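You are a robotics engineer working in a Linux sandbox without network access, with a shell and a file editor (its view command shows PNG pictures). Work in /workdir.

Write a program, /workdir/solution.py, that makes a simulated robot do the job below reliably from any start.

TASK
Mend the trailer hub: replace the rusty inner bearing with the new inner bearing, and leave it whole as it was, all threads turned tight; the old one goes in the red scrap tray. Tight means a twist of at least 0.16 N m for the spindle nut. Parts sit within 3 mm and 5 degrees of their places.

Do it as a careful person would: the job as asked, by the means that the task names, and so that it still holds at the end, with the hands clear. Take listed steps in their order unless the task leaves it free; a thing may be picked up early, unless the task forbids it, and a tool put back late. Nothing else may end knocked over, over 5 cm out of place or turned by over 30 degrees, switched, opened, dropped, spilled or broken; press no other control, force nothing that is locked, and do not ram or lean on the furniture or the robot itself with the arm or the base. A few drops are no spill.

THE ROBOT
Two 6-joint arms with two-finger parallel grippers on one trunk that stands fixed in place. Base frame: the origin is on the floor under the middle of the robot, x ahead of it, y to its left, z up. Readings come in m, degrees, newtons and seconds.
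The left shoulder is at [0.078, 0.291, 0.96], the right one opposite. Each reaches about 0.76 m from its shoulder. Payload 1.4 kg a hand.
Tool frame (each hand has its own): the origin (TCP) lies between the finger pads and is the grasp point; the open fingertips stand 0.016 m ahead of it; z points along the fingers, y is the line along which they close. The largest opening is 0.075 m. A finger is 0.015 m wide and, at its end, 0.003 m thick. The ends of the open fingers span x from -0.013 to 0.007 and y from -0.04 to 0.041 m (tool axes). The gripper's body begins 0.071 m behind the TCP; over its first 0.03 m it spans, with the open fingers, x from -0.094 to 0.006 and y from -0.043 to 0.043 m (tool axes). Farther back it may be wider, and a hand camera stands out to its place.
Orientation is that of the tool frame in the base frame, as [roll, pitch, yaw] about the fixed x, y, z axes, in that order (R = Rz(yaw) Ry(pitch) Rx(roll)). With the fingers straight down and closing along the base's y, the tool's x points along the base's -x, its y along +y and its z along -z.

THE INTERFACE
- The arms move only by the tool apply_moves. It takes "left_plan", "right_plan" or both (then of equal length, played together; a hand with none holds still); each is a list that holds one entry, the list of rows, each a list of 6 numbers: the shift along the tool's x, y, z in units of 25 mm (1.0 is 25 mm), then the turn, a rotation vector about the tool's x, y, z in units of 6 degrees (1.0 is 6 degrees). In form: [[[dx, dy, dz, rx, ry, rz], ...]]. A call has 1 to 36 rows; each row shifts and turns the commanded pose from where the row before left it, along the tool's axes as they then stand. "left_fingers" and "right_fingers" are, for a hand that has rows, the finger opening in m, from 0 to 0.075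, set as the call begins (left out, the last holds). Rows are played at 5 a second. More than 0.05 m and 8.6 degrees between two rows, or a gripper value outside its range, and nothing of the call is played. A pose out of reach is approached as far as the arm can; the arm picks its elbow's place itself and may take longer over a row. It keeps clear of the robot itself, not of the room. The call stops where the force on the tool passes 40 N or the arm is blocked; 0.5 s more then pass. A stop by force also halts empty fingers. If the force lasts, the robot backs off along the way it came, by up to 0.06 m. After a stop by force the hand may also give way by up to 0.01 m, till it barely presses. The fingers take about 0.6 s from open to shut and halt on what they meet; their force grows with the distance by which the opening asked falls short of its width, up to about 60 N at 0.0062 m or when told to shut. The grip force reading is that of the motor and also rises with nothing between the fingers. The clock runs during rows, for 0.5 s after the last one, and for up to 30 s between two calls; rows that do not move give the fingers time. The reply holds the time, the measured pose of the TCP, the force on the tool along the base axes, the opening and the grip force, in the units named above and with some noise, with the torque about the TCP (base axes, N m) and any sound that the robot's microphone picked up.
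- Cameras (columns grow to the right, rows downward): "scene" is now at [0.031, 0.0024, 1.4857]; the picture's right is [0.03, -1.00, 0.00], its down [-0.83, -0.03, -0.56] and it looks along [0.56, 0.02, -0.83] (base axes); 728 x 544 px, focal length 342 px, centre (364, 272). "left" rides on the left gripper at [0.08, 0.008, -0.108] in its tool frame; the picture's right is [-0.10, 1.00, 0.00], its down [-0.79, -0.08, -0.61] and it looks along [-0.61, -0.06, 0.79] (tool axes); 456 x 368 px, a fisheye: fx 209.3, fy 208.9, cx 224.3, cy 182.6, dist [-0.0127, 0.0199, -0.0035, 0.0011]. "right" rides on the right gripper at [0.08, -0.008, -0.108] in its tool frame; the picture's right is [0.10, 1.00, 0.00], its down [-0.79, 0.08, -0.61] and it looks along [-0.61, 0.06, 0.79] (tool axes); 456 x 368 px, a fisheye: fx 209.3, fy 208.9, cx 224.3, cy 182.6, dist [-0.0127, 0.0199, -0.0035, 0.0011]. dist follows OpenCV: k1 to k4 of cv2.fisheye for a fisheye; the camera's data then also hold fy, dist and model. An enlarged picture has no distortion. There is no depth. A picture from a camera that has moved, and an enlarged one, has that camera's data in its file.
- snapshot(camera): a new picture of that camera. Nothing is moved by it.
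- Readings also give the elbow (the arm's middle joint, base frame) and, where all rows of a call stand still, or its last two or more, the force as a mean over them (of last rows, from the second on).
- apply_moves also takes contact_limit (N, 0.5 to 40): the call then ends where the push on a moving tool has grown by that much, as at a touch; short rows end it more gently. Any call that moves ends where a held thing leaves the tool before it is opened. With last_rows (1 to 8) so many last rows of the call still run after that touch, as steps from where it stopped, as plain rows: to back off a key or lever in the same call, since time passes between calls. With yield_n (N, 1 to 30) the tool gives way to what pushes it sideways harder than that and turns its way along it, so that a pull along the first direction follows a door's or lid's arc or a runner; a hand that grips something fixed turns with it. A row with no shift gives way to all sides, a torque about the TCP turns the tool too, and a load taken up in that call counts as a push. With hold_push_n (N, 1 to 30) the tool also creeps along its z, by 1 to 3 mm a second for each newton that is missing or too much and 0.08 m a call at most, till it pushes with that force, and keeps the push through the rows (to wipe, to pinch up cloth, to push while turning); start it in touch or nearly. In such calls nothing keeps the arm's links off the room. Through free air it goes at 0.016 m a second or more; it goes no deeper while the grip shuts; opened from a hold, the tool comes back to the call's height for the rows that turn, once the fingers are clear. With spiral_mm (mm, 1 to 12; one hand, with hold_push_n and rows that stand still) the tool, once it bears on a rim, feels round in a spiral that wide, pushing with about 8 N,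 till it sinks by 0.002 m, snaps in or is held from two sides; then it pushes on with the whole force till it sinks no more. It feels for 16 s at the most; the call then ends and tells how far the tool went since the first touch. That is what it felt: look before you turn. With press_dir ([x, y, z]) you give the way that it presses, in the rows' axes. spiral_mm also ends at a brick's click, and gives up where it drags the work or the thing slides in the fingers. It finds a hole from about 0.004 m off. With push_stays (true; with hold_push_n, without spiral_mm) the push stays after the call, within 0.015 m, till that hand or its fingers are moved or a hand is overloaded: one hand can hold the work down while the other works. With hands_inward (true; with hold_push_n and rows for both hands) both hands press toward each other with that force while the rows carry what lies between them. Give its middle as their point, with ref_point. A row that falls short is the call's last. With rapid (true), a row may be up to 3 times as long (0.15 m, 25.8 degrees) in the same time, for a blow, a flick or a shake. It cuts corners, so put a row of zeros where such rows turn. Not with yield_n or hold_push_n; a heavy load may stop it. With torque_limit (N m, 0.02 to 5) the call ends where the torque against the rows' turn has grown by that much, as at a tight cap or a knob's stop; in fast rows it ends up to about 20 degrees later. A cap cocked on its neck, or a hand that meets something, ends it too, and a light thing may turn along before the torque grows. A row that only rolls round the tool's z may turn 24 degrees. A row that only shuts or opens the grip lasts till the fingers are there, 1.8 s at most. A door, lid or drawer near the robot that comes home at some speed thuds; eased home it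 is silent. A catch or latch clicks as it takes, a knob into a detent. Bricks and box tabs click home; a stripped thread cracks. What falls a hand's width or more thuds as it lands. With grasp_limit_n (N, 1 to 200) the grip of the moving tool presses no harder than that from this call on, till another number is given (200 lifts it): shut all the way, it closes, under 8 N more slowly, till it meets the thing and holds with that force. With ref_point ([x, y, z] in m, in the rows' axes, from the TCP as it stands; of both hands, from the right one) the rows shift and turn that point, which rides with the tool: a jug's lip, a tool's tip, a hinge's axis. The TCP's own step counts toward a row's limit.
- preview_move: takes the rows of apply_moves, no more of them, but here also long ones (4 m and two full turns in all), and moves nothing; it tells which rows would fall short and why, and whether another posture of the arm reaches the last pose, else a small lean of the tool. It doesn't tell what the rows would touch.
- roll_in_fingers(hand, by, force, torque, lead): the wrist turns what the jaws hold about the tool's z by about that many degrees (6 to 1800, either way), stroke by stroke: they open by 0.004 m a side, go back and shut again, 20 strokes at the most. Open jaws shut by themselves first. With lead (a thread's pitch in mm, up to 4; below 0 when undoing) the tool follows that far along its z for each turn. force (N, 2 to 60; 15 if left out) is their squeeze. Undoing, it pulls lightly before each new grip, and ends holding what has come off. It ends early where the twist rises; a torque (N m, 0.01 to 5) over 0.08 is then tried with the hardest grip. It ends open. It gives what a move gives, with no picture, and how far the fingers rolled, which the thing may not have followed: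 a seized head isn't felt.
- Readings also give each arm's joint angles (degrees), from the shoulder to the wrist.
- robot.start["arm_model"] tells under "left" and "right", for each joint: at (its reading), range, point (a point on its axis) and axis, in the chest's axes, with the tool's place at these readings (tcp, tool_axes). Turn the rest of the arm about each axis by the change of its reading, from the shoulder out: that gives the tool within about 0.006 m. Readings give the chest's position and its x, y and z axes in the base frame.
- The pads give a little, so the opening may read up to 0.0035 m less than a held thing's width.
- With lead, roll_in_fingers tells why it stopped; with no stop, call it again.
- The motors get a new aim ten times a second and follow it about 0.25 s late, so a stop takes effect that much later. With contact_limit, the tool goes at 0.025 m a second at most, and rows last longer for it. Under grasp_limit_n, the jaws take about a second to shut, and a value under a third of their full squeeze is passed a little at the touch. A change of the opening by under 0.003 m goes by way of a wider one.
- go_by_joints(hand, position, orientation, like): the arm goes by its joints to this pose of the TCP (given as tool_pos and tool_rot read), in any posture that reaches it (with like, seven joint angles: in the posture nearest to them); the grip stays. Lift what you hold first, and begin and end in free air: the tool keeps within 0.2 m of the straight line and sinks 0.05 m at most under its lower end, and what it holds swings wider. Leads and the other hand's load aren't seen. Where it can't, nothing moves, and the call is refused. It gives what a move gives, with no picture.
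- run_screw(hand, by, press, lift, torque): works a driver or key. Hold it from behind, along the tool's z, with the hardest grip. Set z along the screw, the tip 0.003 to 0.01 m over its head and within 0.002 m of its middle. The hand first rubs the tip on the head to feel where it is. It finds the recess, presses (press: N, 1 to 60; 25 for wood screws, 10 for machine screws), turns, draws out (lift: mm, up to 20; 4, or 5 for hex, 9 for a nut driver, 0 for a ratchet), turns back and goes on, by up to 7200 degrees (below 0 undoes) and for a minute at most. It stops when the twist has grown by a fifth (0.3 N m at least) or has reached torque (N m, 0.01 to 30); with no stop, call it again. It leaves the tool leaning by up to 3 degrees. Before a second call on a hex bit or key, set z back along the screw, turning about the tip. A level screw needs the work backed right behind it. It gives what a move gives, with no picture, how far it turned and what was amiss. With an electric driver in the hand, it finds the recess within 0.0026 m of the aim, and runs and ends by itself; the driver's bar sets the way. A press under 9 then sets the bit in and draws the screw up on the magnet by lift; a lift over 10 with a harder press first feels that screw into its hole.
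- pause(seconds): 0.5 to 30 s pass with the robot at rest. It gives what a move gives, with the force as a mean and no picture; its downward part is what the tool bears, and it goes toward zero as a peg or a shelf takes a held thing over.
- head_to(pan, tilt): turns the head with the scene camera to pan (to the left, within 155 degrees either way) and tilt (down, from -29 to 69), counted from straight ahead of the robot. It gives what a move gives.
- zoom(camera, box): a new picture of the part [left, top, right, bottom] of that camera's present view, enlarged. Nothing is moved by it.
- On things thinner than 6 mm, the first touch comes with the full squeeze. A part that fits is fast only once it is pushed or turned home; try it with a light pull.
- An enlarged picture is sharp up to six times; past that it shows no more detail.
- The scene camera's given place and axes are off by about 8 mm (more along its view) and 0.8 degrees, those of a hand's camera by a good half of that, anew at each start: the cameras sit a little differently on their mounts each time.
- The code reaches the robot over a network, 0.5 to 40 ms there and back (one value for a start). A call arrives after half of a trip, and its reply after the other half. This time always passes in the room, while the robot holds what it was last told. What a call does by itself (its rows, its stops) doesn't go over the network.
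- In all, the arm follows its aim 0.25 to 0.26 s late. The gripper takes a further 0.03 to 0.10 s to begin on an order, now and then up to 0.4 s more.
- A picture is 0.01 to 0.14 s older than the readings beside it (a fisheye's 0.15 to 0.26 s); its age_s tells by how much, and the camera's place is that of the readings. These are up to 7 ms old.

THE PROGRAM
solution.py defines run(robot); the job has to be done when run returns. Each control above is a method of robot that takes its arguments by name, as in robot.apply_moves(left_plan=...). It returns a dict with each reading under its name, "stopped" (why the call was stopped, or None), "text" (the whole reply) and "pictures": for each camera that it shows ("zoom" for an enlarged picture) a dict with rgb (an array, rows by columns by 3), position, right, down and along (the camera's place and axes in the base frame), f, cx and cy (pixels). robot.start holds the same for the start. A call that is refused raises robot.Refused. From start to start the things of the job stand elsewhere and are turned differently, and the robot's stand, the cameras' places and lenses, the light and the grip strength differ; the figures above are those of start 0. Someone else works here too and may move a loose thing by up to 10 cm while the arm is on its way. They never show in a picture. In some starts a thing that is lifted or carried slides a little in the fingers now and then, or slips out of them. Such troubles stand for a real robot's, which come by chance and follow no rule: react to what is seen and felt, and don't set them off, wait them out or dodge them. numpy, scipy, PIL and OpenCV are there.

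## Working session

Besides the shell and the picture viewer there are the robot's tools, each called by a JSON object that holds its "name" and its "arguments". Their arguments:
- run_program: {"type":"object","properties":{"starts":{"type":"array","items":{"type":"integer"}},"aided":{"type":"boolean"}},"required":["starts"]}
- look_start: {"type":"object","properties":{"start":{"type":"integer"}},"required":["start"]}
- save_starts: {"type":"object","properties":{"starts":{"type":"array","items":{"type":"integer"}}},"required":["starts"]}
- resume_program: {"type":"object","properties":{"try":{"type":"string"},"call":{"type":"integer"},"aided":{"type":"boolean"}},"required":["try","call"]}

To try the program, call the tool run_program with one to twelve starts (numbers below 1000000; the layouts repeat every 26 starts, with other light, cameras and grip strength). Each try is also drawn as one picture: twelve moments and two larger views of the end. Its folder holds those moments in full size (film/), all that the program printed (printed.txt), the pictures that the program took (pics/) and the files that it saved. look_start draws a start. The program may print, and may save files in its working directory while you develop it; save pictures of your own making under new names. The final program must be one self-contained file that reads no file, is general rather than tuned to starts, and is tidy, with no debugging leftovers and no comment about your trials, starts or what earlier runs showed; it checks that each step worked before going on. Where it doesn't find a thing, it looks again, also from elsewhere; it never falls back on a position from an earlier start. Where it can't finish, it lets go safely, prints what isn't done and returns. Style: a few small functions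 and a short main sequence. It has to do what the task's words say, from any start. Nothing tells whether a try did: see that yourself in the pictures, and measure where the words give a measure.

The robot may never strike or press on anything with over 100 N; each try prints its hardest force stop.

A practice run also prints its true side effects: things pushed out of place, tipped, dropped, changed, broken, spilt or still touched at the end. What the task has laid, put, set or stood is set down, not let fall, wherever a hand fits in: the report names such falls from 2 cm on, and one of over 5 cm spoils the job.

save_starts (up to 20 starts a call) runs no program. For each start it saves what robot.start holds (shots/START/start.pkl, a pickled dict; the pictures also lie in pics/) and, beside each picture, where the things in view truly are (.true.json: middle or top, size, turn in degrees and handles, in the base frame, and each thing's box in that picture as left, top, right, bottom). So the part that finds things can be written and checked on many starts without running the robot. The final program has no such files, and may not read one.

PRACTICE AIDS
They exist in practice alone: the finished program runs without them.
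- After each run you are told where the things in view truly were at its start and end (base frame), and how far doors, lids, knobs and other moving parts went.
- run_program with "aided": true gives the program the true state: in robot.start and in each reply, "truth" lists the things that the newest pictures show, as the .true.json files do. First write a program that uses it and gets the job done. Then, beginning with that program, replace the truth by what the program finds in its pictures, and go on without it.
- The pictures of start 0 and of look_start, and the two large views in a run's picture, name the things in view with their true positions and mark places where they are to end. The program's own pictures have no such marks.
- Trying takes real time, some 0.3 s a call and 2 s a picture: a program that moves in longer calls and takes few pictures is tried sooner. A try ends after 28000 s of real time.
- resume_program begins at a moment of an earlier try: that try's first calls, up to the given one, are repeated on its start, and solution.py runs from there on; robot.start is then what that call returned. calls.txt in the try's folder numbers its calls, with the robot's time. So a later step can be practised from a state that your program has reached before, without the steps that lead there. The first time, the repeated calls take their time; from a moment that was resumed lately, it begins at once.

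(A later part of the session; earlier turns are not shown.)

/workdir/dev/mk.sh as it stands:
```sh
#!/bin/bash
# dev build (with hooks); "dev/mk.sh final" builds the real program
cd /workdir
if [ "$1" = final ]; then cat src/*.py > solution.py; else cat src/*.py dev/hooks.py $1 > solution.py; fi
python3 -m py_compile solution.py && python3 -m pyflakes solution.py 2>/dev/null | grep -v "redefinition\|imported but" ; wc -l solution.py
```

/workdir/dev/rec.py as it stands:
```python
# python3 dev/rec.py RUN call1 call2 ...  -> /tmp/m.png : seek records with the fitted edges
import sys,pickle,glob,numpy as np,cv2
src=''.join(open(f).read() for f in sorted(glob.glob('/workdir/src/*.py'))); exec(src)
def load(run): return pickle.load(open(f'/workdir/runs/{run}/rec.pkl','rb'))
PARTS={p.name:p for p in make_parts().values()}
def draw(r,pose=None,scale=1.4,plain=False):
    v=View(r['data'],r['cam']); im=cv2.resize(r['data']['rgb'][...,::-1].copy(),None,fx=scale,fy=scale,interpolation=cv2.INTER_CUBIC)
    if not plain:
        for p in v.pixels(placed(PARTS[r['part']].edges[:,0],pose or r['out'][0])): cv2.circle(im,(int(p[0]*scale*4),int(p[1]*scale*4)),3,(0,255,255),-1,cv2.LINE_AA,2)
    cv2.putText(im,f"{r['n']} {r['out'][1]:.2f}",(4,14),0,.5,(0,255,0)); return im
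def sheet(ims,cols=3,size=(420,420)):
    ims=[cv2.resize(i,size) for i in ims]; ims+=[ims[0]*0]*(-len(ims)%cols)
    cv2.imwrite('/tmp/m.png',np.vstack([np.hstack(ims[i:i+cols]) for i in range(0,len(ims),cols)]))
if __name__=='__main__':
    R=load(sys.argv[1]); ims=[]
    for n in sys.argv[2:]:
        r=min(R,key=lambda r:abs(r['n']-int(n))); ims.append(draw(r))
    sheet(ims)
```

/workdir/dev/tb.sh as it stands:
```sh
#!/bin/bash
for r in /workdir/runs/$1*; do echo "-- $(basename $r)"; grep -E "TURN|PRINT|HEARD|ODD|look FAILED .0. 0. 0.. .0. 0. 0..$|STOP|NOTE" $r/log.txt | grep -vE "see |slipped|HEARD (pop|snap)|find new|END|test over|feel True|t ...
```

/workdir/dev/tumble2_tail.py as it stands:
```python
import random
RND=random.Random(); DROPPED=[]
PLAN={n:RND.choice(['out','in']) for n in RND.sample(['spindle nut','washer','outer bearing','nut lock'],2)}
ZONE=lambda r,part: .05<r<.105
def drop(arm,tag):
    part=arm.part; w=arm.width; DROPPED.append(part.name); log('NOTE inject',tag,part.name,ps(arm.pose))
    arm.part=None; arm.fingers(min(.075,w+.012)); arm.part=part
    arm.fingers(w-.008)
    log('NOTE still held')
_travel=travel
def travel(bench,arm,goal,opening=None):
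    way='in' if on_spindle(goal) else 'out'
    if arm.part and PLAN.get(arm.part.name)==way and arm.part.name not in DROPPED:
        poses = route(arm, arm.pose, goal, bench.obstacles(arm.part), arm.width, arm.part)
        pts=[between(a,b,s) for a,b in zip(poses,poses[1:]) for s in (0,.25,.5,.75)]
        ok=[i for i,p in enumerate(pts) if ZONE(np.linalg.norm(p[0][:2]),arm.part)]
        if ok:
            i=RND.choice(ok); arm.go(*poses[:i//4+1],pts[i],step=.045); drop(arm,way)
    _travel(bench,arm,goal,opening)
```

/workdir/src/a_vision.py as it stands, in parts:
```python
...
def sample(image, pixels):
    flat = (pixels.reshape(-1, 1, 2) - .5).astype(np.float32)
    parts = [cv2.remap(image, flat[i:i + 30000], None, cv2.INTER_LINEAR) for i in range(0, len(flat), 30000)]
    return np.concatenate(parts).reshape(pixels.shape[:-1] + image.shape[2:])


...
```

View /tmp/m.png

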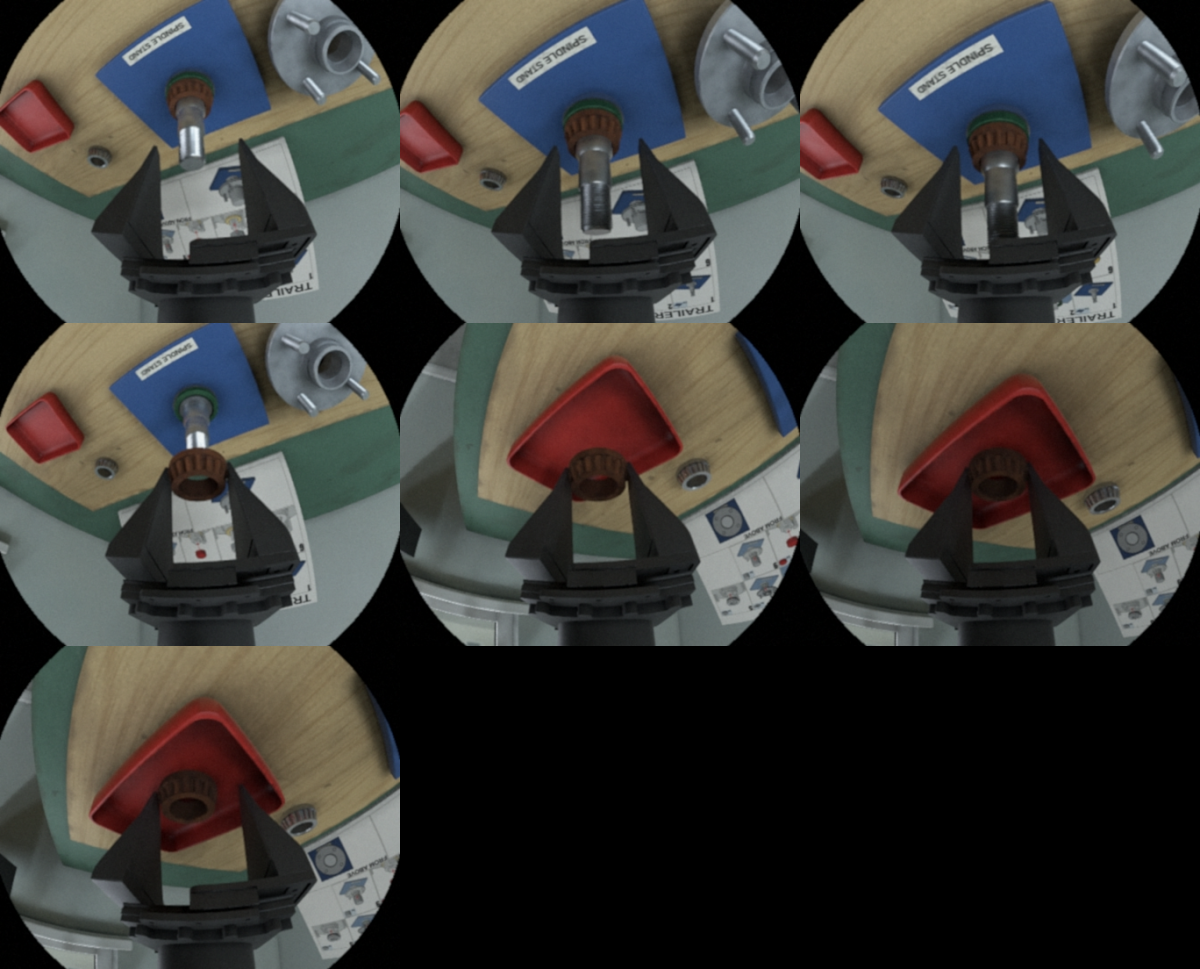

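```bash
cd /workdir; rm -rf dev/src_v9; cp -r src dev/src_v9; dev/mk.sh
```

```text
1459 solution.py
```

{"name": "run_program", "arguments": {"starts": [1003,188,193,152,165,101], "aided": true}}

```text
start 1003: the program ran to its end; ended at 713 s after 800 calls; force stops 0; side effects: none; picture: runs/050_start1003/film.png
truly, at the start (base frame, m): new inner bearing middle [0.521, 0.01, 0.758], turned -153.0 degrees; four stud aluminum hub middle [0.44, 0.165, 0.805], turned -90.0 degrees; tall dust cap middle [0.44, 0.165, 0.843], turned -90.0 degrees; scrap top [0.335, -0.125, 0.753], turned -90.0 degrees; red scrap tray middle [0.335, -0.125, 0.761], turned -90.0 degrees; spindle stand middle [0.44, 0.165, 0.805], turned -90.0 degrees; hub job board middle [0.405, 0.165, 0.748], turned -90.0 degrees
truly, at the end (base frame, m): four stud aluminum hub middle [0.439, 0.165, 0.805], turned -90.0 degrees; tall dust cap middle [0.439, 0.165, 0.843], turned -87.0 degrees; rusty inner bearing middle [0.338, -0.128, 0.762], turned -130.0 degrees; scrap top [0.335, -0.125, 0.753], turned -90.0 degrees; red scrap tray middle [0.335, -0.125, 0.761], turned -90.0 degrees; hub job board middle [0.405, 0.165, 0.748], turned -90.0 degrees; spindle stand middle [0.44, 0.165, 0.805], turned -90.0 degrees

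start 188: the program ran to its end; ended at 694 s after 873 calls; force stops 0; side effects: none; picture: runs/050_start188/film.png
truly, at the start (base frame, m): new inner bearing middle [0.496, -0.043, 0.758], turned 50.0 degrees; four stud aluminum hub middle [0.54, 0.115, 0.805], turned -90.0 degrees; tall dust cap middle [0.54, 0.115, 0.843], turned -90.0 degrees; scrap top [0.435, -0.175, 0.753], turned -90.0 degrees; red scrap tray middle [0.435, -0.175, 0.761], turned -90.0 degrees; hub job board middle [0.505, 0.115, 0.748], turned -90.0 degrees; spindle stand middle [0.54, 0.115, 0.805], turned -90.0 degrees
truly, at the end (base frame, m): four stud aluminum hub middle [0.54, 0.116, 0.805], turned -90.0 degrees; tall dust cap middle [0.54, 0.116, 0.843], turned -90.0 degrees; rusty inner bearing middle [0.438, -0.178, 0.762], turned -122.0 degrees; scrap top [0.435, -0.175, 0.753], turned -90.0 degrees; red scrap tray middle [0.435, -0.175, 0.761], turned -90.0 degrees

start 193: the program ran to its end; ended at 714 s after 922 calls; force stops 0; side effects: none; picture: runs/050_start193/film.png
truly, at the start (base frame, m): new inner bearing middle [0.579, -0.043, 0.758], turned -5.0 degrees; four stud aluminum hub middle [0.54, 0.165, 0.805], turned -90.0 degrees; tall dust cap middle [0.54, 0.165, 0.843], turned -90.0 degrees; scrap top [0.435, -0.125, 0.753], turned -90.0 degrees; red scrap tray middle [0.435, -0.125, 0.761], turned -90.0 degrees; hub job board middle [0.505, 0.165, 0.748], turned -90.0 degrees; spindle stand middle [0.54, 0.165, 0.805], turned -90.0 degrees
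truly, at the end (base frame, m): four stud aluminum hub middle [0.541, 0.165, 0.805], turned -90.0 degrees; tall dust cap middle [0.541, 0.165, 0.843], turned -90.0 degrees; rusty inner bearing middle [0.437, -0.126, 0.762], turned -125.0 degrees; scrap top [0.436, -0.124, 0.753], turned -90.0 degrees; red scrap tray middle [0.436, -0.124, 0.761], turned -90.0 degrees
truly, parts that move: window handle turns from 0 (shut) to 90 (open) degrees: 0 at the start, 0 to 0 on the way, 0 at the end

start 152: the program ran to its end; ended at 698 s after 777 calls; force stops 0; side effects: none; picture: runs/050_start152/film.png
truly, at the start (base frame, m): new inner bearing middle [0.516, 0.03, 0.758], turned 159.0 degrees; four stud aluminum hub middle [0.54, 0.165, 0.805], turned -90.0 degrees; tall dust cap middle [0.54, 0.165, 0.843], turned -90.0 degrees; scrap top [0.435, -0.125, 0.753], turned -90.0 degrees; red scrap tray middle [0.435, -0.125, 0.761], turned -90.0 degrees; hub job board middle [0.505, 0.165, 0.748], turned -90.0 degrees; spindle stand middle [0.54, 0.165, 0.805], turned -90.0 degrees
truly, at the end (base frame, m): four stud aluminum hub middle [0.54, 0.165, 0.805], turned -90.0 degrees; tall dust cap middle [0.54, 0.165, 0.843], turned -91.0 degrees; rusty inner bearing middle [0.437, -0.125, 0.762], turned -124.0 degrees; scrap top [0.435, -0.125, 0.753], turned -90.0 degrees; red scrap tray middle [0.435, -0.125, 0.761], turned -90.0 degrees
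the washer slipped from the fingers

start 165: the program ran to its end; ended at 743 s after 929 calls; force stops 0; side effects: none; picture: runs/050_start165/film.png
truly, at the start (base frame, m): new inner bearing middle [0.552, -0.034, 0.758], turned 123.0 degrees; four stud aluminum hub middle [0.49, 0.115, 0.805], turned -90.0 degrees; tall dust cap middle [0.49, 0.115, 0.843], turned -90.0 degrees; scrap top [0.385, -0.175, 0.753], turned -90.0 degrees; red scrap tray middle [0.385, -0.175, 0.761], turned -90.0 degrees; hub job board middle [0.455, 0.115, 0.748], turned -90.0 degrees; spindle stand middle [0.49, 0.115, 0.805], turned -90.0 degrees
truly, at the end (base frame, m): four stud aluminum hub middle [0.491, 0.114, 0.805], turned -88.0 degrees; tall dust cap middle [0.491, 0.114, 0.843], turned -90.0 degrees; rusty inner bearing middle [0.386, -0.172, 0.762], turned -116.0 degrees; scrap top [0.385, -0.175, 0.753], turned -90.0 degrees; red scrap tray middle [0.385, -0.175, 0.761], turned -90.0 degrees
the rusty bearing slipped from the fingers
the washer slipped from the fingers
the washer is not where it should be

start 101: the program ran to its end; ended at 744 s after 888 calls; force stops 0; side effects: none; picture: runs/050_start101/film.png
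truly, at the start (base frame, m): new inner bearing middle [0.557, -0.034, 0.758], turned 166.0 degrees; four stud aluminum hub middle [0.49, 0.115, 0.805], turned -90.0 degrees; tall dust cap middle [0.49, 0.115, 0.843], turned -90.0 degrees; scrap top [0.424, -0.145, 0.753], turned -155.0 degrees; red scrap tray middle [0.424, -0.145, 0.761], turned -155.0 degrees; hub job board middle [0.455, 0.115, 0.748], turned -90.0 degrees; spindle stand middle [0.49, 0.115, 0.805], turned -90.0 degrees
truly, at the end (base frame, m): four stud aluminum hub middle [0.49, 0.116, 0.805], turned -90.0 degrees; tall dust cap middle [0.49, 0.116, 0.843], turned -91.0 degrees; rusty inner bearing middle [0.428, -0.145, 0.762], turned -120.0 degrees; scrap top [0.425, -0.145, 0.753], turned -155.0 degrees; red scrap tray middle [0.425, -0.145, 0.761], turned -155.0 degrees
the hub slipped from the fingers
the hub is not where it should be
```

```bash
cd /workdir; python3 - <<'EOF'
t=open('dev/tumble2_tail.py').read()
t=t.replace("PLAN={n:RND.choice(['out','in']) for n in RND.sample(['spindle nut','washer','outer bearing','nut lock'],2)}",
"PLAN={'rusty bearing':'out','new bearing':'in',RND.choice(['hub','hub','outer bearing']):RND.choice(['out','in'])}").replace(".05<r<.105",".025<r")
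open('dev/tumble3_tail.py','w').write(t)
EOF
dev/mk.sh dev/tumble3_tail.py
```

```text
1478 solution.py
```

{"name": "run_program", "arguments": {"starts": [209,212,217,224,228,232], "aided": true}}

```text
start 209: the program ran to its end; ended at 841 s after 952 calls; force stops 0; side effects: none; picture: runs/051_start209/film.png
truly, at the start (base frame, m): new inner bearing middle [0.558, -0.084, 0.758], turned 45.0 degrees; four stud aluminum hub middle [0.49, 0.115, 0.805], turned -90.0 degrees; tall dust cap middle [0.49, 0.115, 0.843], turned -90.0 degrees; scrap top [0.407, -0.088, 0.753], turned 77.0 degrees; red scrap tray middle [0.407, -0.088, 0.761], turned 77.0 degrees; hub job board middle [0.455, 0.115, 0.748], turned -90.0 degrees; spindle stand middle [0.49, 0.115, 0.805], turned -90.0 degrees
truly, at the end (base frame, m): four stud aluminum hub middle [0.49, 0.116, 0.805], turned -90.0 degrees; tall dust cap middle [0.49, 0.116, 0.843], turned -92.0 degrees; rusty inner bearing middle [0.407, -0.089, 0.762], turned -115.0 degrees; scrap top [0.407, -0.088, 0.753], turned 77.0 degrees; red scrap tray middle [0.407, -0.088, 0.761], turned 77.0 degrees
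the outer bearing slipped from the fingers
the outer bearing is not where it should be
the rusty bearing slipped from the fingers
the new bearing slipped from the fingers

start 212: the program ran to its end; ended at 946 s after 1062 calls; force stops 0; side effects: none; picture: runs/051_start212/film.png
truly, at the start (base frame, m): new inner bearing middle [0.552, -0.045, 0.758], turned -136.0 degrees; four stud aluminum hub middle [0.49, 0.115, 0.805], turned -90.0 degrees; tall dust cap middle [0.49, 0.115, 0.843], turned -90.0 degrees; scrap top [0.405, -0.112, 0.753], turned 132.0 degrees; red scrap tray middle [0.405, -0.112, 0.761], turned 132.0 degrees; hub job board middle [0.455, 0.115, 0.748], turned -90.0 degrees; spindle stand middle [0.49, 0.115, 0.805], turned -90.0 degrees
truly, at the end (base frame, m): four stud aluminum hub middle [0.489, 0.114, 0.805], turned -90.0 degrees; tall dust cap middle [0.489, 0.114, 0.843], turned -98.0 degrees; rusty inner bearing middle [0.405, -0.111, 0.762], turned -79.0 degrees; scrap top [0.405, -0.112, 0.753], turned 132.0 degrees; red scrap tray middle [0.405, -0.112, 0.761], turned 132.0 degrees
the hub slipped from the fingers
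the hub is not where it should be
the rusty bearing slipped from the fingers
the rusty bearing slipped from the fingers
the new bearing slipped from the fingers
the dust cap slipped from the fingers

start 217: the program ran to its end; ended at 2728 s after 3290 calls; force stops 0; side effects: none; picture: runs/051_start217/film.png
truly, at the start (base frame, m): new inner bearing middle [0.552, -0.034, 0.758], turned 123.0 degrees; four stud aluminum hub middle [0.49, 0.115, 0.805], turned -90.0 degrees; tall dust cap middle [0.49, 0.115, 0.843], turned -90.0 degrees; scrap top [0.385, -0.175, 0.753], turned -90.0 degrees; red scrap tray middle [0.385, -0.175, 0.761], turned -90.0 degrees; hub job board middle [0.455, 0.115, 0.748], turned -90.0 degrees; spindle stand middle [0.49, 0.115, 0.805], turned -90.0 degrees
truly, at the end (base frame, m): green grease seal middle [0.489, 0.115, 0.775], turned -89.0 degrees; new inner bearing middle [0.49, 0.115, 0.79], turned 135.0 degrees; four stud aluminum hub middle [0.532, 0.183, 0.806], turned -66.0 degrees; small outer bearing middle [0.359, 0.219, 0.758], turned -82.0 degrees; gold thrust washer middle [0.356, 0.149, 0.751], turned -94.0 degrees; spindle nut middle [0.363, 0.291, 0.755], turned 0.0 degrees; red nut lock middle [0.359, 0.365, 0.755], turned -51.0 degrees; tall dust cap middle [0.453, 0.387, 0.776], turned -52.0 degrees; rusty inner bearing middle [0.391, -0.175, 0.762], turned -82.0 degrees; scrap top [0.385, -0.175, 0.753], turned -90.0 degrees; red scrap tray middle [0.385, -0.175, 0.761], turned -90.0 degrees
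the rusty bearing slipped from the fingers
the new bearing slipped from the fingers
the hub slipped from the fingers
the hub is not where it should be
the hub is not where it should be
the hub is not where it should be
the hub is not where it should be
the hub is not where it should be
the hub is not where it should be
the hub is not where it should be
the hub is not where it should be
the hub is not where it should be
the hub is not where it should be
the hub is not where it should be
the hub is not where it should be
the hub is not where it should be
the hub is not where it should be
the hub is not where it should be
Stopped: the hub keeps going astray. Not done: put on the hub, put on the outer bearing, put on the washer, put on the spindle nut, tighten the spindle nut, put on the nut lock, put on the dust cap, take the hand away

start 224: the program ran to its end; ended at 1268 s after 1386 calls; force stops 0; side effects: none; picture: runs/051_start224/film.png
truly, at the start (base frame, m): new inner bearing middle [0.498, -0.132, 0.758], turned -96.0 degrees; four stud aluminum hub middle [0.44, 0.065, 0.805], turned -90.0 degrees; tall dust cap middle [0.44, 0.065, 0.843], turned -90.0 degrees; scrap top [0.382, -0.21, 0.753], turned 12.0 degrees; red scrap tray middle [0.382, -0.21, 0.761], turned 12.0 degrees; hub job board middle [0.405, 0.065, 0.748], turned -90.0 degrees; spindle stand middle [0.44, 0.065, 0.805], turned -90.0 degrees
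truly, at the end (base frame, m): green grease seal middle [0.44, 0.065, 0.775], turned -87.0 degrees; new inner bearing middle [0.323, 0.037, 0.758], turned 25.0 degrees; four stud aluminum hub middle [0.449, 0.222, 0.782], turned -89.0 degrees; small outer bearing middle [0.31, 0.17, 0.758], turned -86.0 degrees; gold thrust washer middle [0.307, 0.098, 0.751], turned -98.0 degrees; spindle nut middle [0.311, 0.241, 0.755], turned 60.0 degrees; red nut lock middle [0.309, 0.321, 0.755], turned -49.0 degrees; tall dust cap middle [0.407, 0.338, 0.776], turned -50.0 degrees; rusty inner bearing middle [0.386, -0.21, 0.762], turned -92.0 degrees; scrap top [0.382, -0.21, 0.753], turned 12.0 degrees; red scrap tray middle [0.382, -0.21, 0.761], turned 12.0 degrees
the nut lock slipped from the fingers
the rusty bearing slipped from the fingers
the rusty bearing slipped from the fingers
the new bearing slipped from the fingers
left arm: out of reach
left arm: out of reach
left arm: out of reach
Stopped: the new bearing keeps going astray. Not done: put on the new bearing, put on the hub, put on the outer bearing, put on the washer, put on the spindle nut, tighten the spindle nut, put on the nut lock, put on the dust cap, take the hand away

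start 228: the program ran to its end; ended at 860 s after 966 calls; force stops 0; side effects: none; picture: runs/051_start228/film.png
truly, at the start (base frame, m): new inner bearing middle [0.578, 0.0, 0.758], turned -121.0 degrees; four stud aluminum hub middle [0.54, 0.165, 0.805], turned -90.0 degrees; tall dust cap middle [0.54, 0.165, 0.843], turned -90.0 degrees; scrap top [0.435, -0.125, 0.753], turned -90.0 degrees; red scrap tray middle [0.435, -0.125, 0.761], turned -90.0 degrees; hub job board middle [0.505, 0.165, 0.748], turned -90.0 degrees
truly, at the end (base frame, m): four stud aluminum hub middle [0.54, 0.165, 0.805], turned -90.0 degrees; tall dust cap middle [0.54, 0.165, 0.843], turned -90.0 degrees; rusty inner bearing middle [0.434, -0.127, 0.762], turned -122.0 degrees; scrap top [0.435, -0.126, 0.753], turned -90.0 degrees; red scrap tray middle [0.435, -0.126, 0.761], turned -90.0 degrees
truly, parts that move: window handle turns from 0 (shut) to 90 (open) degrees: 0 at the start, 0 to 0 on the way, 0 at the end
the hub slipped from the fingers
the rusty bearing slipped from the fingers
the rusty bearing slipped from the fingers
the new bearing slipped from the fingers
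the spindle nut slipped from the fingers

start 232: the program ran to its end; ended at 1037 s after 1161 calls; force stops 0; side effects: none; picture: runs/051_start232/film.png
truly, at the start (base frame, m): new inner bearing middle [0.49, 0.004, 0.758], turned -109.0 degrees; four stud aluminum hub middle [0.54, 0.165, 0.805], turned -90.0 degrees; tall dust cap middle [0.54, 0.165, 0.843], turned -90.0 degrees; scrap top [0.435, -0.125, 0.753], turned -90.0 degrees; red scrap tray middle [0.435, -0.125, 0.761], turned -90.0 degrees
truly, at the end (base frame, m): four stud aluminum hub middle [0.539, 0.165, 0.805], turned -90.0 degrees; tall dust cap middle [0.539, 0.165, 0.843], turned -90.0 degrees; rusty inner bearing middle [0.435, -0.125, 0.762], turned -97.0 degrees; scrap top [0.435, -0.125, 0.753], turned -90.0 degrees; red scrap tray middle [0.435, -0.125, 0.761], turned -90.0 degrees
the rusty bearing slipped from the fingers
the new bearing slipped from the fingers
the fingers have no room round the new bearing
the fingers have no room round the new bearing
the fingers have no room round the new bearing
the fingers have no room round the new bearing
the fingers have no room round the new bearing
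the fingers have no room round the new bearing
the outer bearing slipped from the fingers
```

```bash
cd /workdir; for r in runs/051_start217 runs/051_start224 runs/051_start232; do echo $r; grep -E "TURN|PRINT|ODD|STOP|NOTE|CARRY (new|hub)" $r/log.txt | grep -vE "see |HEARD (pop|snap)|feel True|torque grew" | sed -E 's/array//g; s/ previews.*call/ #/; s/pick \[[^]]*\]/pick/; s/\.[0-9]([] ,])/\1/g; s/NOTE //; s/[()'"'"']//g' | awk '$1>380' | cut -c1-150 | head -34; done
```

```text
runs/051_start217
 396 === CARRY new bearing [58 -149. 21] y-36 t[0. 0.] -> [0. 0. 50.] y-25 t[0. 0.] lean 29 # 448
 412 inject in new bearing [16 -34 140] y-28 t[0. -0]
 413 PRINT the new bearing slipped from the fingers
 420 find new bearing [13 -40 41] y-66 t[9. -25.] true [14., -36., 41.], 134, 28
 420 === CARRY new bearing [13 -40 41] y-25 t[9. -25.] -> [0. 0. 50.] y-24 t[0. 0.] lean 32 # 503
 484 === CARRY hub [3 156. 54] y0 t[-0. 0] -> [0. 0. 76.] y0 t[0. 0.] lean 17 # 564
 496 inject in hub [-0 58 177] y-0 t[0 0. ]
 498 PRINT the hub slipped from the fingers
 572 find hub [-9 57 74] y89 t[-16 23] true [0., 57., 77.], -94, 53
 572 === CARRY hub [-9 57 74] y-91 t[-16 23] -> [0. 0. 76.] y0 t[0. 0.] lean 17 # 691
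 591 PRINT the hub is not where it should be
 647 find hub [7 62 73] y94 t[-18. 22] true [17., 62., 77.], -71, 54
 647 === CARRY hub [7 62 73] y11 t[-18. 22] -> [0. 0. 76.] y0 t[0. 0.] lean 17 # 785
 672 PRINT the hub is not where it should be
 779 find hub [18 75 67] y98 t[9. 28] true [17., 62., 77.], -71, 54
 779 === CARRY hub [18 75 67] y2 t[9. 28] -> [0. 0. 76.] y0 t[0. 0.] lean 17 # 920
 802 PRINT the hub is not where it should be
 866 find hub [2 61 78] y140 t[-24 21] true [17., 62., 77.], -71, 54
 866 === CARRY hub [2 61 78] y-40 t[-24 21] -> [0. 0. 76.] y0 t[0. 0.] lean 17 # 1011
 890 PRINT the hub is not where it should be
 971 find hub [4 63 78] y142 t[-24 20] true [17., 62., 77.], -71, 54
 971 === CARRY hub [4 63 78] y-38 t[-24 20] -> [0. 0. 76.] y0 t[0. 0.] lean 17 # 1124
 991 PRINT the hub is not where it should be
1115 find hub [-66. -327 59. ] y161 t[-27 -7] true [42., 68., 77.], -66, 53
1115 === CARRY hub [-66. -327 59. ] y-19 t[-27 -7] -> [0. 0. 76.] y0 t[0. 0.] lean 35 # 1343
1143 PRINT the hub is not where it should be
1311 find hub [-261 478 46. ] y86 t[-7 13] true [42., 68., 77.], -66, 53
1336 === CARRY hub [-261 478 46. ] y86 t[-7 13] -> [0. 0. 76.] y0 t[0. 0.] lean 17 # 1534
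1341 PRINT the hub is not where it should be
1480 find hub [-10 -72 50] y120 t[-3 27] true [42., 68., 77.], -66, 53
1502 === CARRY hub [-10 -72 50] y-60 t[-3 27] -> [0. 0. 76.] y0 t[0. 0.] lean 17 # 1717
1507 PRINT the hub is not where it should be
1629 find hub [-73 -301 61] y-134 t[-6 -13] true [42., 68., 77.], -66, 53
1629 === CARRY hub [-73 -301 61] y-134 t[-6 -13] -> None lean 35 # 1944
runs/051_start224
 384 inject out rusty bearing [-27 -112 54] y-43 t[0 -1]
 386 PRINT the rusty bearing slipped from the fingers
 393 find rusty bearing [-27 -108 17] y60 t[0. 0.] true [-26., -108., 18.], -99, 0
 451 === CARRY new bearing [55 -197. 21] y-46 t[0. 0.] -> [0. 0. 50.] y-33 t[0. 0.] lean 35 # 560
 467 inject in new bearing [22. -77. 117] y-38 t[0 -0]
 469 PRINT the new bearing slipped from the fingers
 477 find new bearing [17 -131. 2] y180 t[1 -0. ] true [20., -131., 18.], 89, 180
 477 === TURN left new bearing [17 -131. 2] y180 t[1 -0. ] tilt 179 pick y180 t[-0. 0.] yY 90 -> [-179 276 22] y-85 t[4 -56], tilt 96, yY -175 # 613
 531 find new bearing [-177 258 0] y-180 t[1. 0] true [-175., 259., 18.], -177, 180
 531 === TURN left new bearing [-177 258 0] y-180 t[1. 0] tilt 179 pick y180 t[0. 0.] yY 90 -> [-137 -57 18] y108 t[14 -45], tilt 124, yY 18 # 707
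 589 find new bearing [-135 -64 1] y-60 t[0 0. ] true [-133., -65., 18.], 106, 180
 589 === TURN left new bearing [-135 -64 1] y-60 t[0 0. ] tilt 179 pick y120 t[-0. 0.] yY 30 -> [-134. -43 22] y48 t[38 42], tilt 96, yY -42 # 770
 644 find new bearing [-121 -26 1] y180 t[1 0] true [-119., -26., 18.], 44, 180
 644 === TURN left new bearing [-121 -26 1] y180 t[1 0] tilt 179 pick y120 t[-0. 0.] yY 30 -> [-133 -43 22] y47 t[38 41], tilt 96, yY -43 # 825
 702 find new bearing [-123 -32 0] y180 t[1 0] true [-121., -33., 18.], -29, 180
 702 === TURN left new bearing [-123 -32 0] y180 t[1 0] tilt 179 pick y120 t[-0. 0.] yY 30 -> [-133 -43 22] y47 t[38 41], tilt 96, yY -43 # 883
 766 find new bearing [-122. -27 1] y180 t[1 0] true [-120., -28., 18.], -92, 180
 766 === TURN left new bearing [-122. -27 1] y180 t[1 0] tilt 179 pick y120 t[-0. 0.] yY 30 -> [-133 -43 22] y47 t[38 41], tilt 96, yY -43 # 938
 829 find new bearing [-119 -28 1] y60 t[1 -0] true [-117., -28., 18.], -160, 180
 829 === TURN left new bearing [-119 -28 1] y60 t[1 -0] tilt 179 pick y120 t[-0. 0.] yY 30 -> [-133 -43 22] y47 t[38 42. ], tilt 96, yY -43 # 993
 892 find new bearing [-122 -28 1] y180 t[1. 0] true [-120., -29., 18.], 132, 180
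 892 === TURN left new bearing [-122 -28 1] y180 t[1. 0] tilt 179 pick y120 t[-0. 0.] yY 30 -> [-133 -43 22] y47 t[38 41], tilt 96, yY -43 # 1054
 953 find new bearing [-117. -29 0] y-60 t[1 -0] true [-115., -29., 18.], 55, 180
 953 === TURN left new bearing [-117. -29 0] y-60 t[1 -0] tilt 179 pick y150 t[-0. 0.] yY 60 -> [-133 -43 22] y47 t[38 42. ], tilt 96, yY -43 # 1115
1017 find new bearing [-118 -31 1] y-60 t[1 0] true [-116., -31., 18.], -58, 180
1017 === TURN left new bearing [-118 -31 1] y-60 t[1 0] tilt 179 pick y120 t[-0. 0.] yY 30 -> [-133 -43 22] y47 t[38 42. ], tilt 96, yY -43 # 1173
1080 find new bearing [-123 -25 1] y-120 t[1 0] true [-121., -26., 18.], -123, 180
1080 === TURN left new bearing [-123 -25 1] y-120 t[1 0] tilt 179 pick y120 t[-0. 0.] yY 30 -> [-133 -43 22] y47 t[38 42. ], tilt 96, yY -43 # 1237
1142 find new bearing [-121 -27 0] y180 t[1 0] true [-119., -27., 18.], 163, 180
1142 === TURN left new bearing [-121 -27 0] y180 t[1 0] tilt 179 pick y120 t[-0. 0.] yY 30 -> [-133 -43 22] y47 t[38 41], tilt 96, yY -43 # 1294
1206 find new bearing [-122 -30 1] y60 t[1 -0] true [-120., -30., 18.], 88, 180
1206 === TURN left new bearing [-122 -30 1] y60 t[1 -0] tilt 179 pick y120 t[-0. 0.] yY 30 -> [-133 -43 22] y47 t[38 41], tilt 96, yY -43 # 1352
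1253  ODD apply_moves {left hand out of reach, approached as far as the arm can: "row 1 row 1: the arm would meet the robots body; short by 0.005 m an
1253 PRINT left arm: out of reach
runs/051_start232
 491 find rusty bearing [-46 -177 15] y0 t[0. 0.] true [-58., -156., 36.], -104, 0
 555 === CARRY new bearing [-53 -161 19] y-36 t[0. 0.] -> [0. 0. 50.] y-16 t[0. 0.] lean 17 # 564
 569 inject in new bearing [-30 -99 59] y-28 t[0 -0]
 570 PRINT the new bearing slipped from the fingers
 577 find new bearing [-34 -99 20] y60 t[0. 0.] true [-31., -99., 18.], -101, 0
 577 === CARRY new bearing [-34 -99 20] y-28 t[0. 0.] -> [0. 0. 50.] y-16 t[0. 0.] lean 17 # 607
 609 PRINT the fingers have no room round the new bearing
 609 === CARRY new bearing [-31 -99 18] y-8 t[0 -0] -> [0. 0. 50.] y-16 t[0. 0.] lean 17 # 620
 616 PRINT the fingers have no room round the new bearing
 616 === CARRY new bearing [-30 -99. 18] y-48 t[0 0] -> [0. 0. 50.] y-16 t[0. 0.] lean 17 # 634
 623 PRINT the fingers have no room round the new bearing
 623 === CARRY new bearing [-30 -99 18] y-28 t[0. -0] -> [0. 0. 50.] y-16 t[0. 0.] lean 32 # 648
 630 PRINT the fingers have no room round the new bearing
 630 === CARRY new bearing [-31 -99 18] y-48 t[0 -0. ] -> [0. 0. 50.] y-16 t[0. 0.] lean 32 # 662
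 636 PRINT the fingers have no room round the new bearing
 636 === CARRY new bearing [-30 -99 18] y12 t[-0. -0] -> [0. 0. 50.] y-16 t[0. 0.] lean 17 # 676
 643 PRINT the fingers have no room round the new bearing
 643 === CARRY new bearing [-30 -98 17] y-68 t[0 0] -> [0. 0. 50.] y-16 t[0. 0.] lean 20 # 689
 676 === CARRY hub [-4 158 54] y1 t[-0 0] -> [0. 0. 76.] y-0 t[0. 0.] lean 20 # 755
 722 inject in outer bearing [-79 64 120] y-8 t[0 0]
 724 PRINT the outer bearing slipped from the fingers
 730 find outer bearing [-89 71 21] y158 t[-30 8] true [-84. , 69. , 26], -85, 33
```

```bash
cd /workdir; dev/mk.sh final; grep -h "TURN .* \(rusty\|new\)" runs/0[345]*/log.txt | sed -E 's/ t\[[^]]*\]//g; s/pick.*->/->/; s/previews.*//' | cut -c1-140 | grep -v "tilt 179" | head; grep -l "TURN .* \(rusty\|new\)" runs/0[345]*/log.txt; grep -h "NOTE find \(rusty\|new\|outer\)" runs/0[345]*/log.txt | sed -E 's/.*find (\w+).*, ([0-9]+)\)$/\1 \2/' | sort | uniq -c | sort -k2,2 -k3,3n | tr '\n' ';'
```

```text
1364 solution.py
runs/051_start224/log.txt
      1    5.2 NOTE find new bearing [-53.4 -161.2 19.5] y-120 t[0. 0.] true None;      1    5.4 NOTE find new bearing [-113.9 -133.8 18.7] y120 t[0. 0.] true None;      1    5.4 NOTE find new bearing [0.7 -129.9 17.5] y-0 t[0. 0.] true None;      1    5.4 NOTE find new bearing [36.7 -208.1 19.6] y0 t[0. 0.] true None;      1    5.4 NOTE find new bearing [62.6 -121.1 22.8] y-0 t[0. 0.] true None;      1    5.4 NOTE find new bearing [66.2 -120.8 18.2] y-0 t[0. 0.] true None;      1    5.4 NOTE find new bearing [90.2 -119.9 17.4] y0 t[0. 0.] true None;      1    5.5 NOTE find new bearing [-114.5 -134. 19.2] y-60 t[0. 0.] true None;      1    5.9 NOTE find new bearing [-86. -157. 17.5] y-0 t[0. 0.] true None;      1    5.9 NOTE find new bearing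 [33.5 -164.9 22.6] y-0 t[0. 0.] true None;      1    6.0 NOTE find new bearing [-15. -232.2 18.5] y0 t[0. 0.] true None;      1    6.0 NOTE find new bearing [-86.3 -156.9 17.7] y-0 t[0. 0.] true None;     80 new 0;      1 new 24;      1 new 28;     13 new 180;     12 outer 0;      1 outer 33;      1 outer 42;      1 outer 72;      1 outer 159;      3 outer 171;      1 outer 180;      6 rusty 0;      1 rusty 19;      1 rusty 20;
```

{"name": "run_program", "arguments": {"starts": [1007,1008]}}

```text
start 1007: the program ran to its end; ended at 723 s after 866 calls; force stops 0; side effects: none; picture: runs/052_start1007/film.png
truly, at the start (base frame, m): new inner bearing middle [0.503, -0.1, 0.758], turned 144.0 degrees; four stud aluminum hub middle [0.49, 0.115, 0.805], turned -90.0 degrees; tall dust cap middle [0.49, 0.115, 0.843], turned -90.0 degrees; scrap top [0.385, -0.175, 0.753], turned -90.0 degrees; red scrap tray middle [0.385, -0.175, 0.761], turned -90.0 degrees; hub job board middle [0.455, 0.115, 0.748], turned -90.0 degrees; spindle stand middle [0.49, 0.115, 0.805], turned -90.0 degrees
truly, at the end (base frame, m): four stud aluminum hub middle [0.49, 0.116, 0.805], turned -90.0 degrees; tall dust cap middle [0.49, 0.116, 0.843], turned -89.0 degrees; rusty inner bearing middle [0.388, -0.173, 0.762], turned -121.0 degrees; scrap top [0.385, -0.175, 0.753], turned -90.0 degrees; red scrap tray middle [0.385, -0.175, 0.761], turned -90.0 degrees
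the spindle nut is not where it should be

start 1008: the program ran to its end; ended at 853 s after 1025 calls; force stops 0; side effects: none; picture: runs/052_start1008/film.png
truly, at the start (base frame, m): new inner bearing middle [0.578, 0.0, 0.758], turned -121.0 degrees; four stud aluminum hub middle [0.54, 0.165, 0.805], turned -90.0 degrees; tall dust cap middle [0.54, 0.165, 0.843], turned -90.0 degrees; scrap top [0.435, -0.125, 0.753], turned -90.0 degrees; red scrap tray middle [0.435, -0.125, 0.761], turned -90.0 degrees; hub job board middle [0.505, 0.165, 0.748], turned -90.0 degrees
truly, at the end (base frame, m): four stud aluminum hub middle [0.539, 0.166, 0.805], turned -90.0 degrees; tall dust cap middle [0.539, 0.166, 0.843], turned -89.0 degrees; rusty inner bearing middle [0.438, -0.124, 0.762], turned -124.0 degrees; scrap top [0.435, -0.125, 0.753], turned -90.0 degrees; red scrap tray middle [0.435, -0.125, 0.761], turned -90.0 degrees
truly, parts that move: window handle turns from 0 (shut) to 90 (open) degrees: 0 at the start, 0 to 0 on the way, 0 at the end
the washer slipped from the fingers
the outer bearing slipped from the fingers
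the spindle nut slipped from the fingers
the spindle nut is not where it should be
```

```bash
cd /workdir; awk '$1>644 && $1<703' runs/051_start224/log.txt | grep -v "NOTE moved" | sed -E 's/ Tz [-0-9.]+//; s/\| look.*//' | cut -c1-150 | tail -24; python3 dev/rec.py 051_start224 840 850 856 862 866 869
```

```text
 677.5  look FAILED [0. 0. 0.] [0. 0. 0.]
 677.5  see new b 0.63 [-119.8 -28.1 -0.5] y120 t[0.3 0.1] | err [-0.8 -2.1 -18.5] y44 t180 
 678.7 #837 l 1r [-119.1 -29.2 -0.2] y120 t[0.6 -0. ] lag [1. -1.9 1.4] F [-0.9 1.9 1.4] w 0.0442 51.3 {'grasp_limit_n': 55}
 680.0 #838 l 4r [-121.1 -26.6 8.3] y120 t[-0.2 0.6] lag [-0.8 0.5 -2. ] F [0.6 -0.3 -3.1] w 0.0442 50.8 
 680.0  see new b 0.59 [-121.4 -25.5 7.5] y120 t[-0.7 0.9] | err [-0.4 -1.5 -18.5] y45 t179 
 684.4 #841 l 18r [-133.9 -45.4 44.3] y55 t[38.1 42.2] lag [-0.6 -1.4 -1.9] F [-0.3 1.9 -0.1] w 0.0442 51.4 
 684.4  see new b 0.57 [-127.2 -43. 51.1] y101 t[39.1 41.7] | err [5.8 6. -8.9] y-42 t94 
 685.5 #844 l 1r [-130.5 -42.8 47.5] y76 t[39.1 41.6] lag [-0. -0.9 -1.5] F [-0.1 2.2 -0.2] w 0.0442 51.5 
 685.5  see new b 0.56 [-130.8 -42.8 47.1] y81 t[39.2 41.6] | err [5.2 6.2 -9.9] y-42 t95 
 686.5 #847 l 1r [-132.8 -44.3 44.5] y58 t[38.6 42. ] lag [-0.1 -2.1 -2.4] F [-0.8 2.8 0.1] w 0.0442 50.9 
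 686.5  see new b 0.56 [-133.3 -44.3 45.6] y61 t[38.7 41.9] | err [5.7 6.7 -9.4] y-41 t96 
 687.5 #850 l 1r [-133.6 -43.4 40.4] y60 t[38.9 41.8] lag [-0.4 -1.2 -1.6] F [0.8 0. -0.2] w 0.0442 51.1 
 688.2 #851 l 1r [-133.4 -43.2 34.8] y60 t[38.8 41.8] lag [-0.2 -1. -1.2] F [0.8 -2.2 -1.9] w 0.0442 51.2 
 689.0 #852 l 1r [-133.9 -43.4 29.1] y59 t[38.9 41.8] lag [-0.7 -1.2 -0.9] F [-0.9 2.7 -0.8] w 0.0442 52.0 
 689.7 #853 l 1r [-133.7 -43.8 22.7] y59 t[38.9 41.8] lag [-0.5 -1.6 -1.3] F [0. 1. 0.2] w 0.0442 51.6 
 690.4 #854 l 1r [-132.3 -43.5 21.7] y61 t[39.2 41.6] lag [0.7 -1.3 3.4] F [-0.5 -1.6 2.3] w 0.0442 51.2 
 691.1 #855 l 1r [-132.3 -43.4 21.6] y60 t[39.2 41.6] lag [0.7 -1.2 3.6] F [0.4 -1.4 2.8] w 0.0442 50.9 
 691.1  see new b 0.57 [-132.5 -44. 21.2] y55 t[39.4 41.4] | err [5.5 6. -9.8] y-42 t95 
 692.1 #858 l 1r [-132.1 -43.3 22.2] y55 t[39.4 41.4] lag [1.1 -0.5 -0.4] F [0.1 -2.1 -1.7] w 0.0442 50.8 
 693.1 #859 l 1r [-131.8 -44.7 22.1] y53 t[39.4 41.4] lag [1.4 -1.8 -0.4] F [-0.1 1.1 0.5] w 0.0632 0.0 
 694.0 #860 l 2r [-133.4 -45.2 60.6] y-133 t[-33.8 -35. ] lag [1.8 -0.4 -1.5] F [0.2 -2.1 -2. ] w 0.0632 0.1 
 701.3 #861 l 34r [-181.1 415.2 252.1] y0 t[0.3 -0.3] lag [-2.1 -1.3 -0.7] F [-0.4 -0.5 -0.4] w 0.0749 0.1 
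 702.4 NOTE find new bearing [-123.5 -32.5 0.8] y180 t[1.3 0.1] true (array([-121., -33., 18.]), -29.0, 180)
 702.4 === TURN left new bearing [-123.5 -32.5 0.8] y180 t[1.3 0.1] tilt 179 pick [-123.7 -32.5 0.8] y120 t[-0. 0.] yY 30 -> ('[-133.9 -43.4 22.4] y47
```

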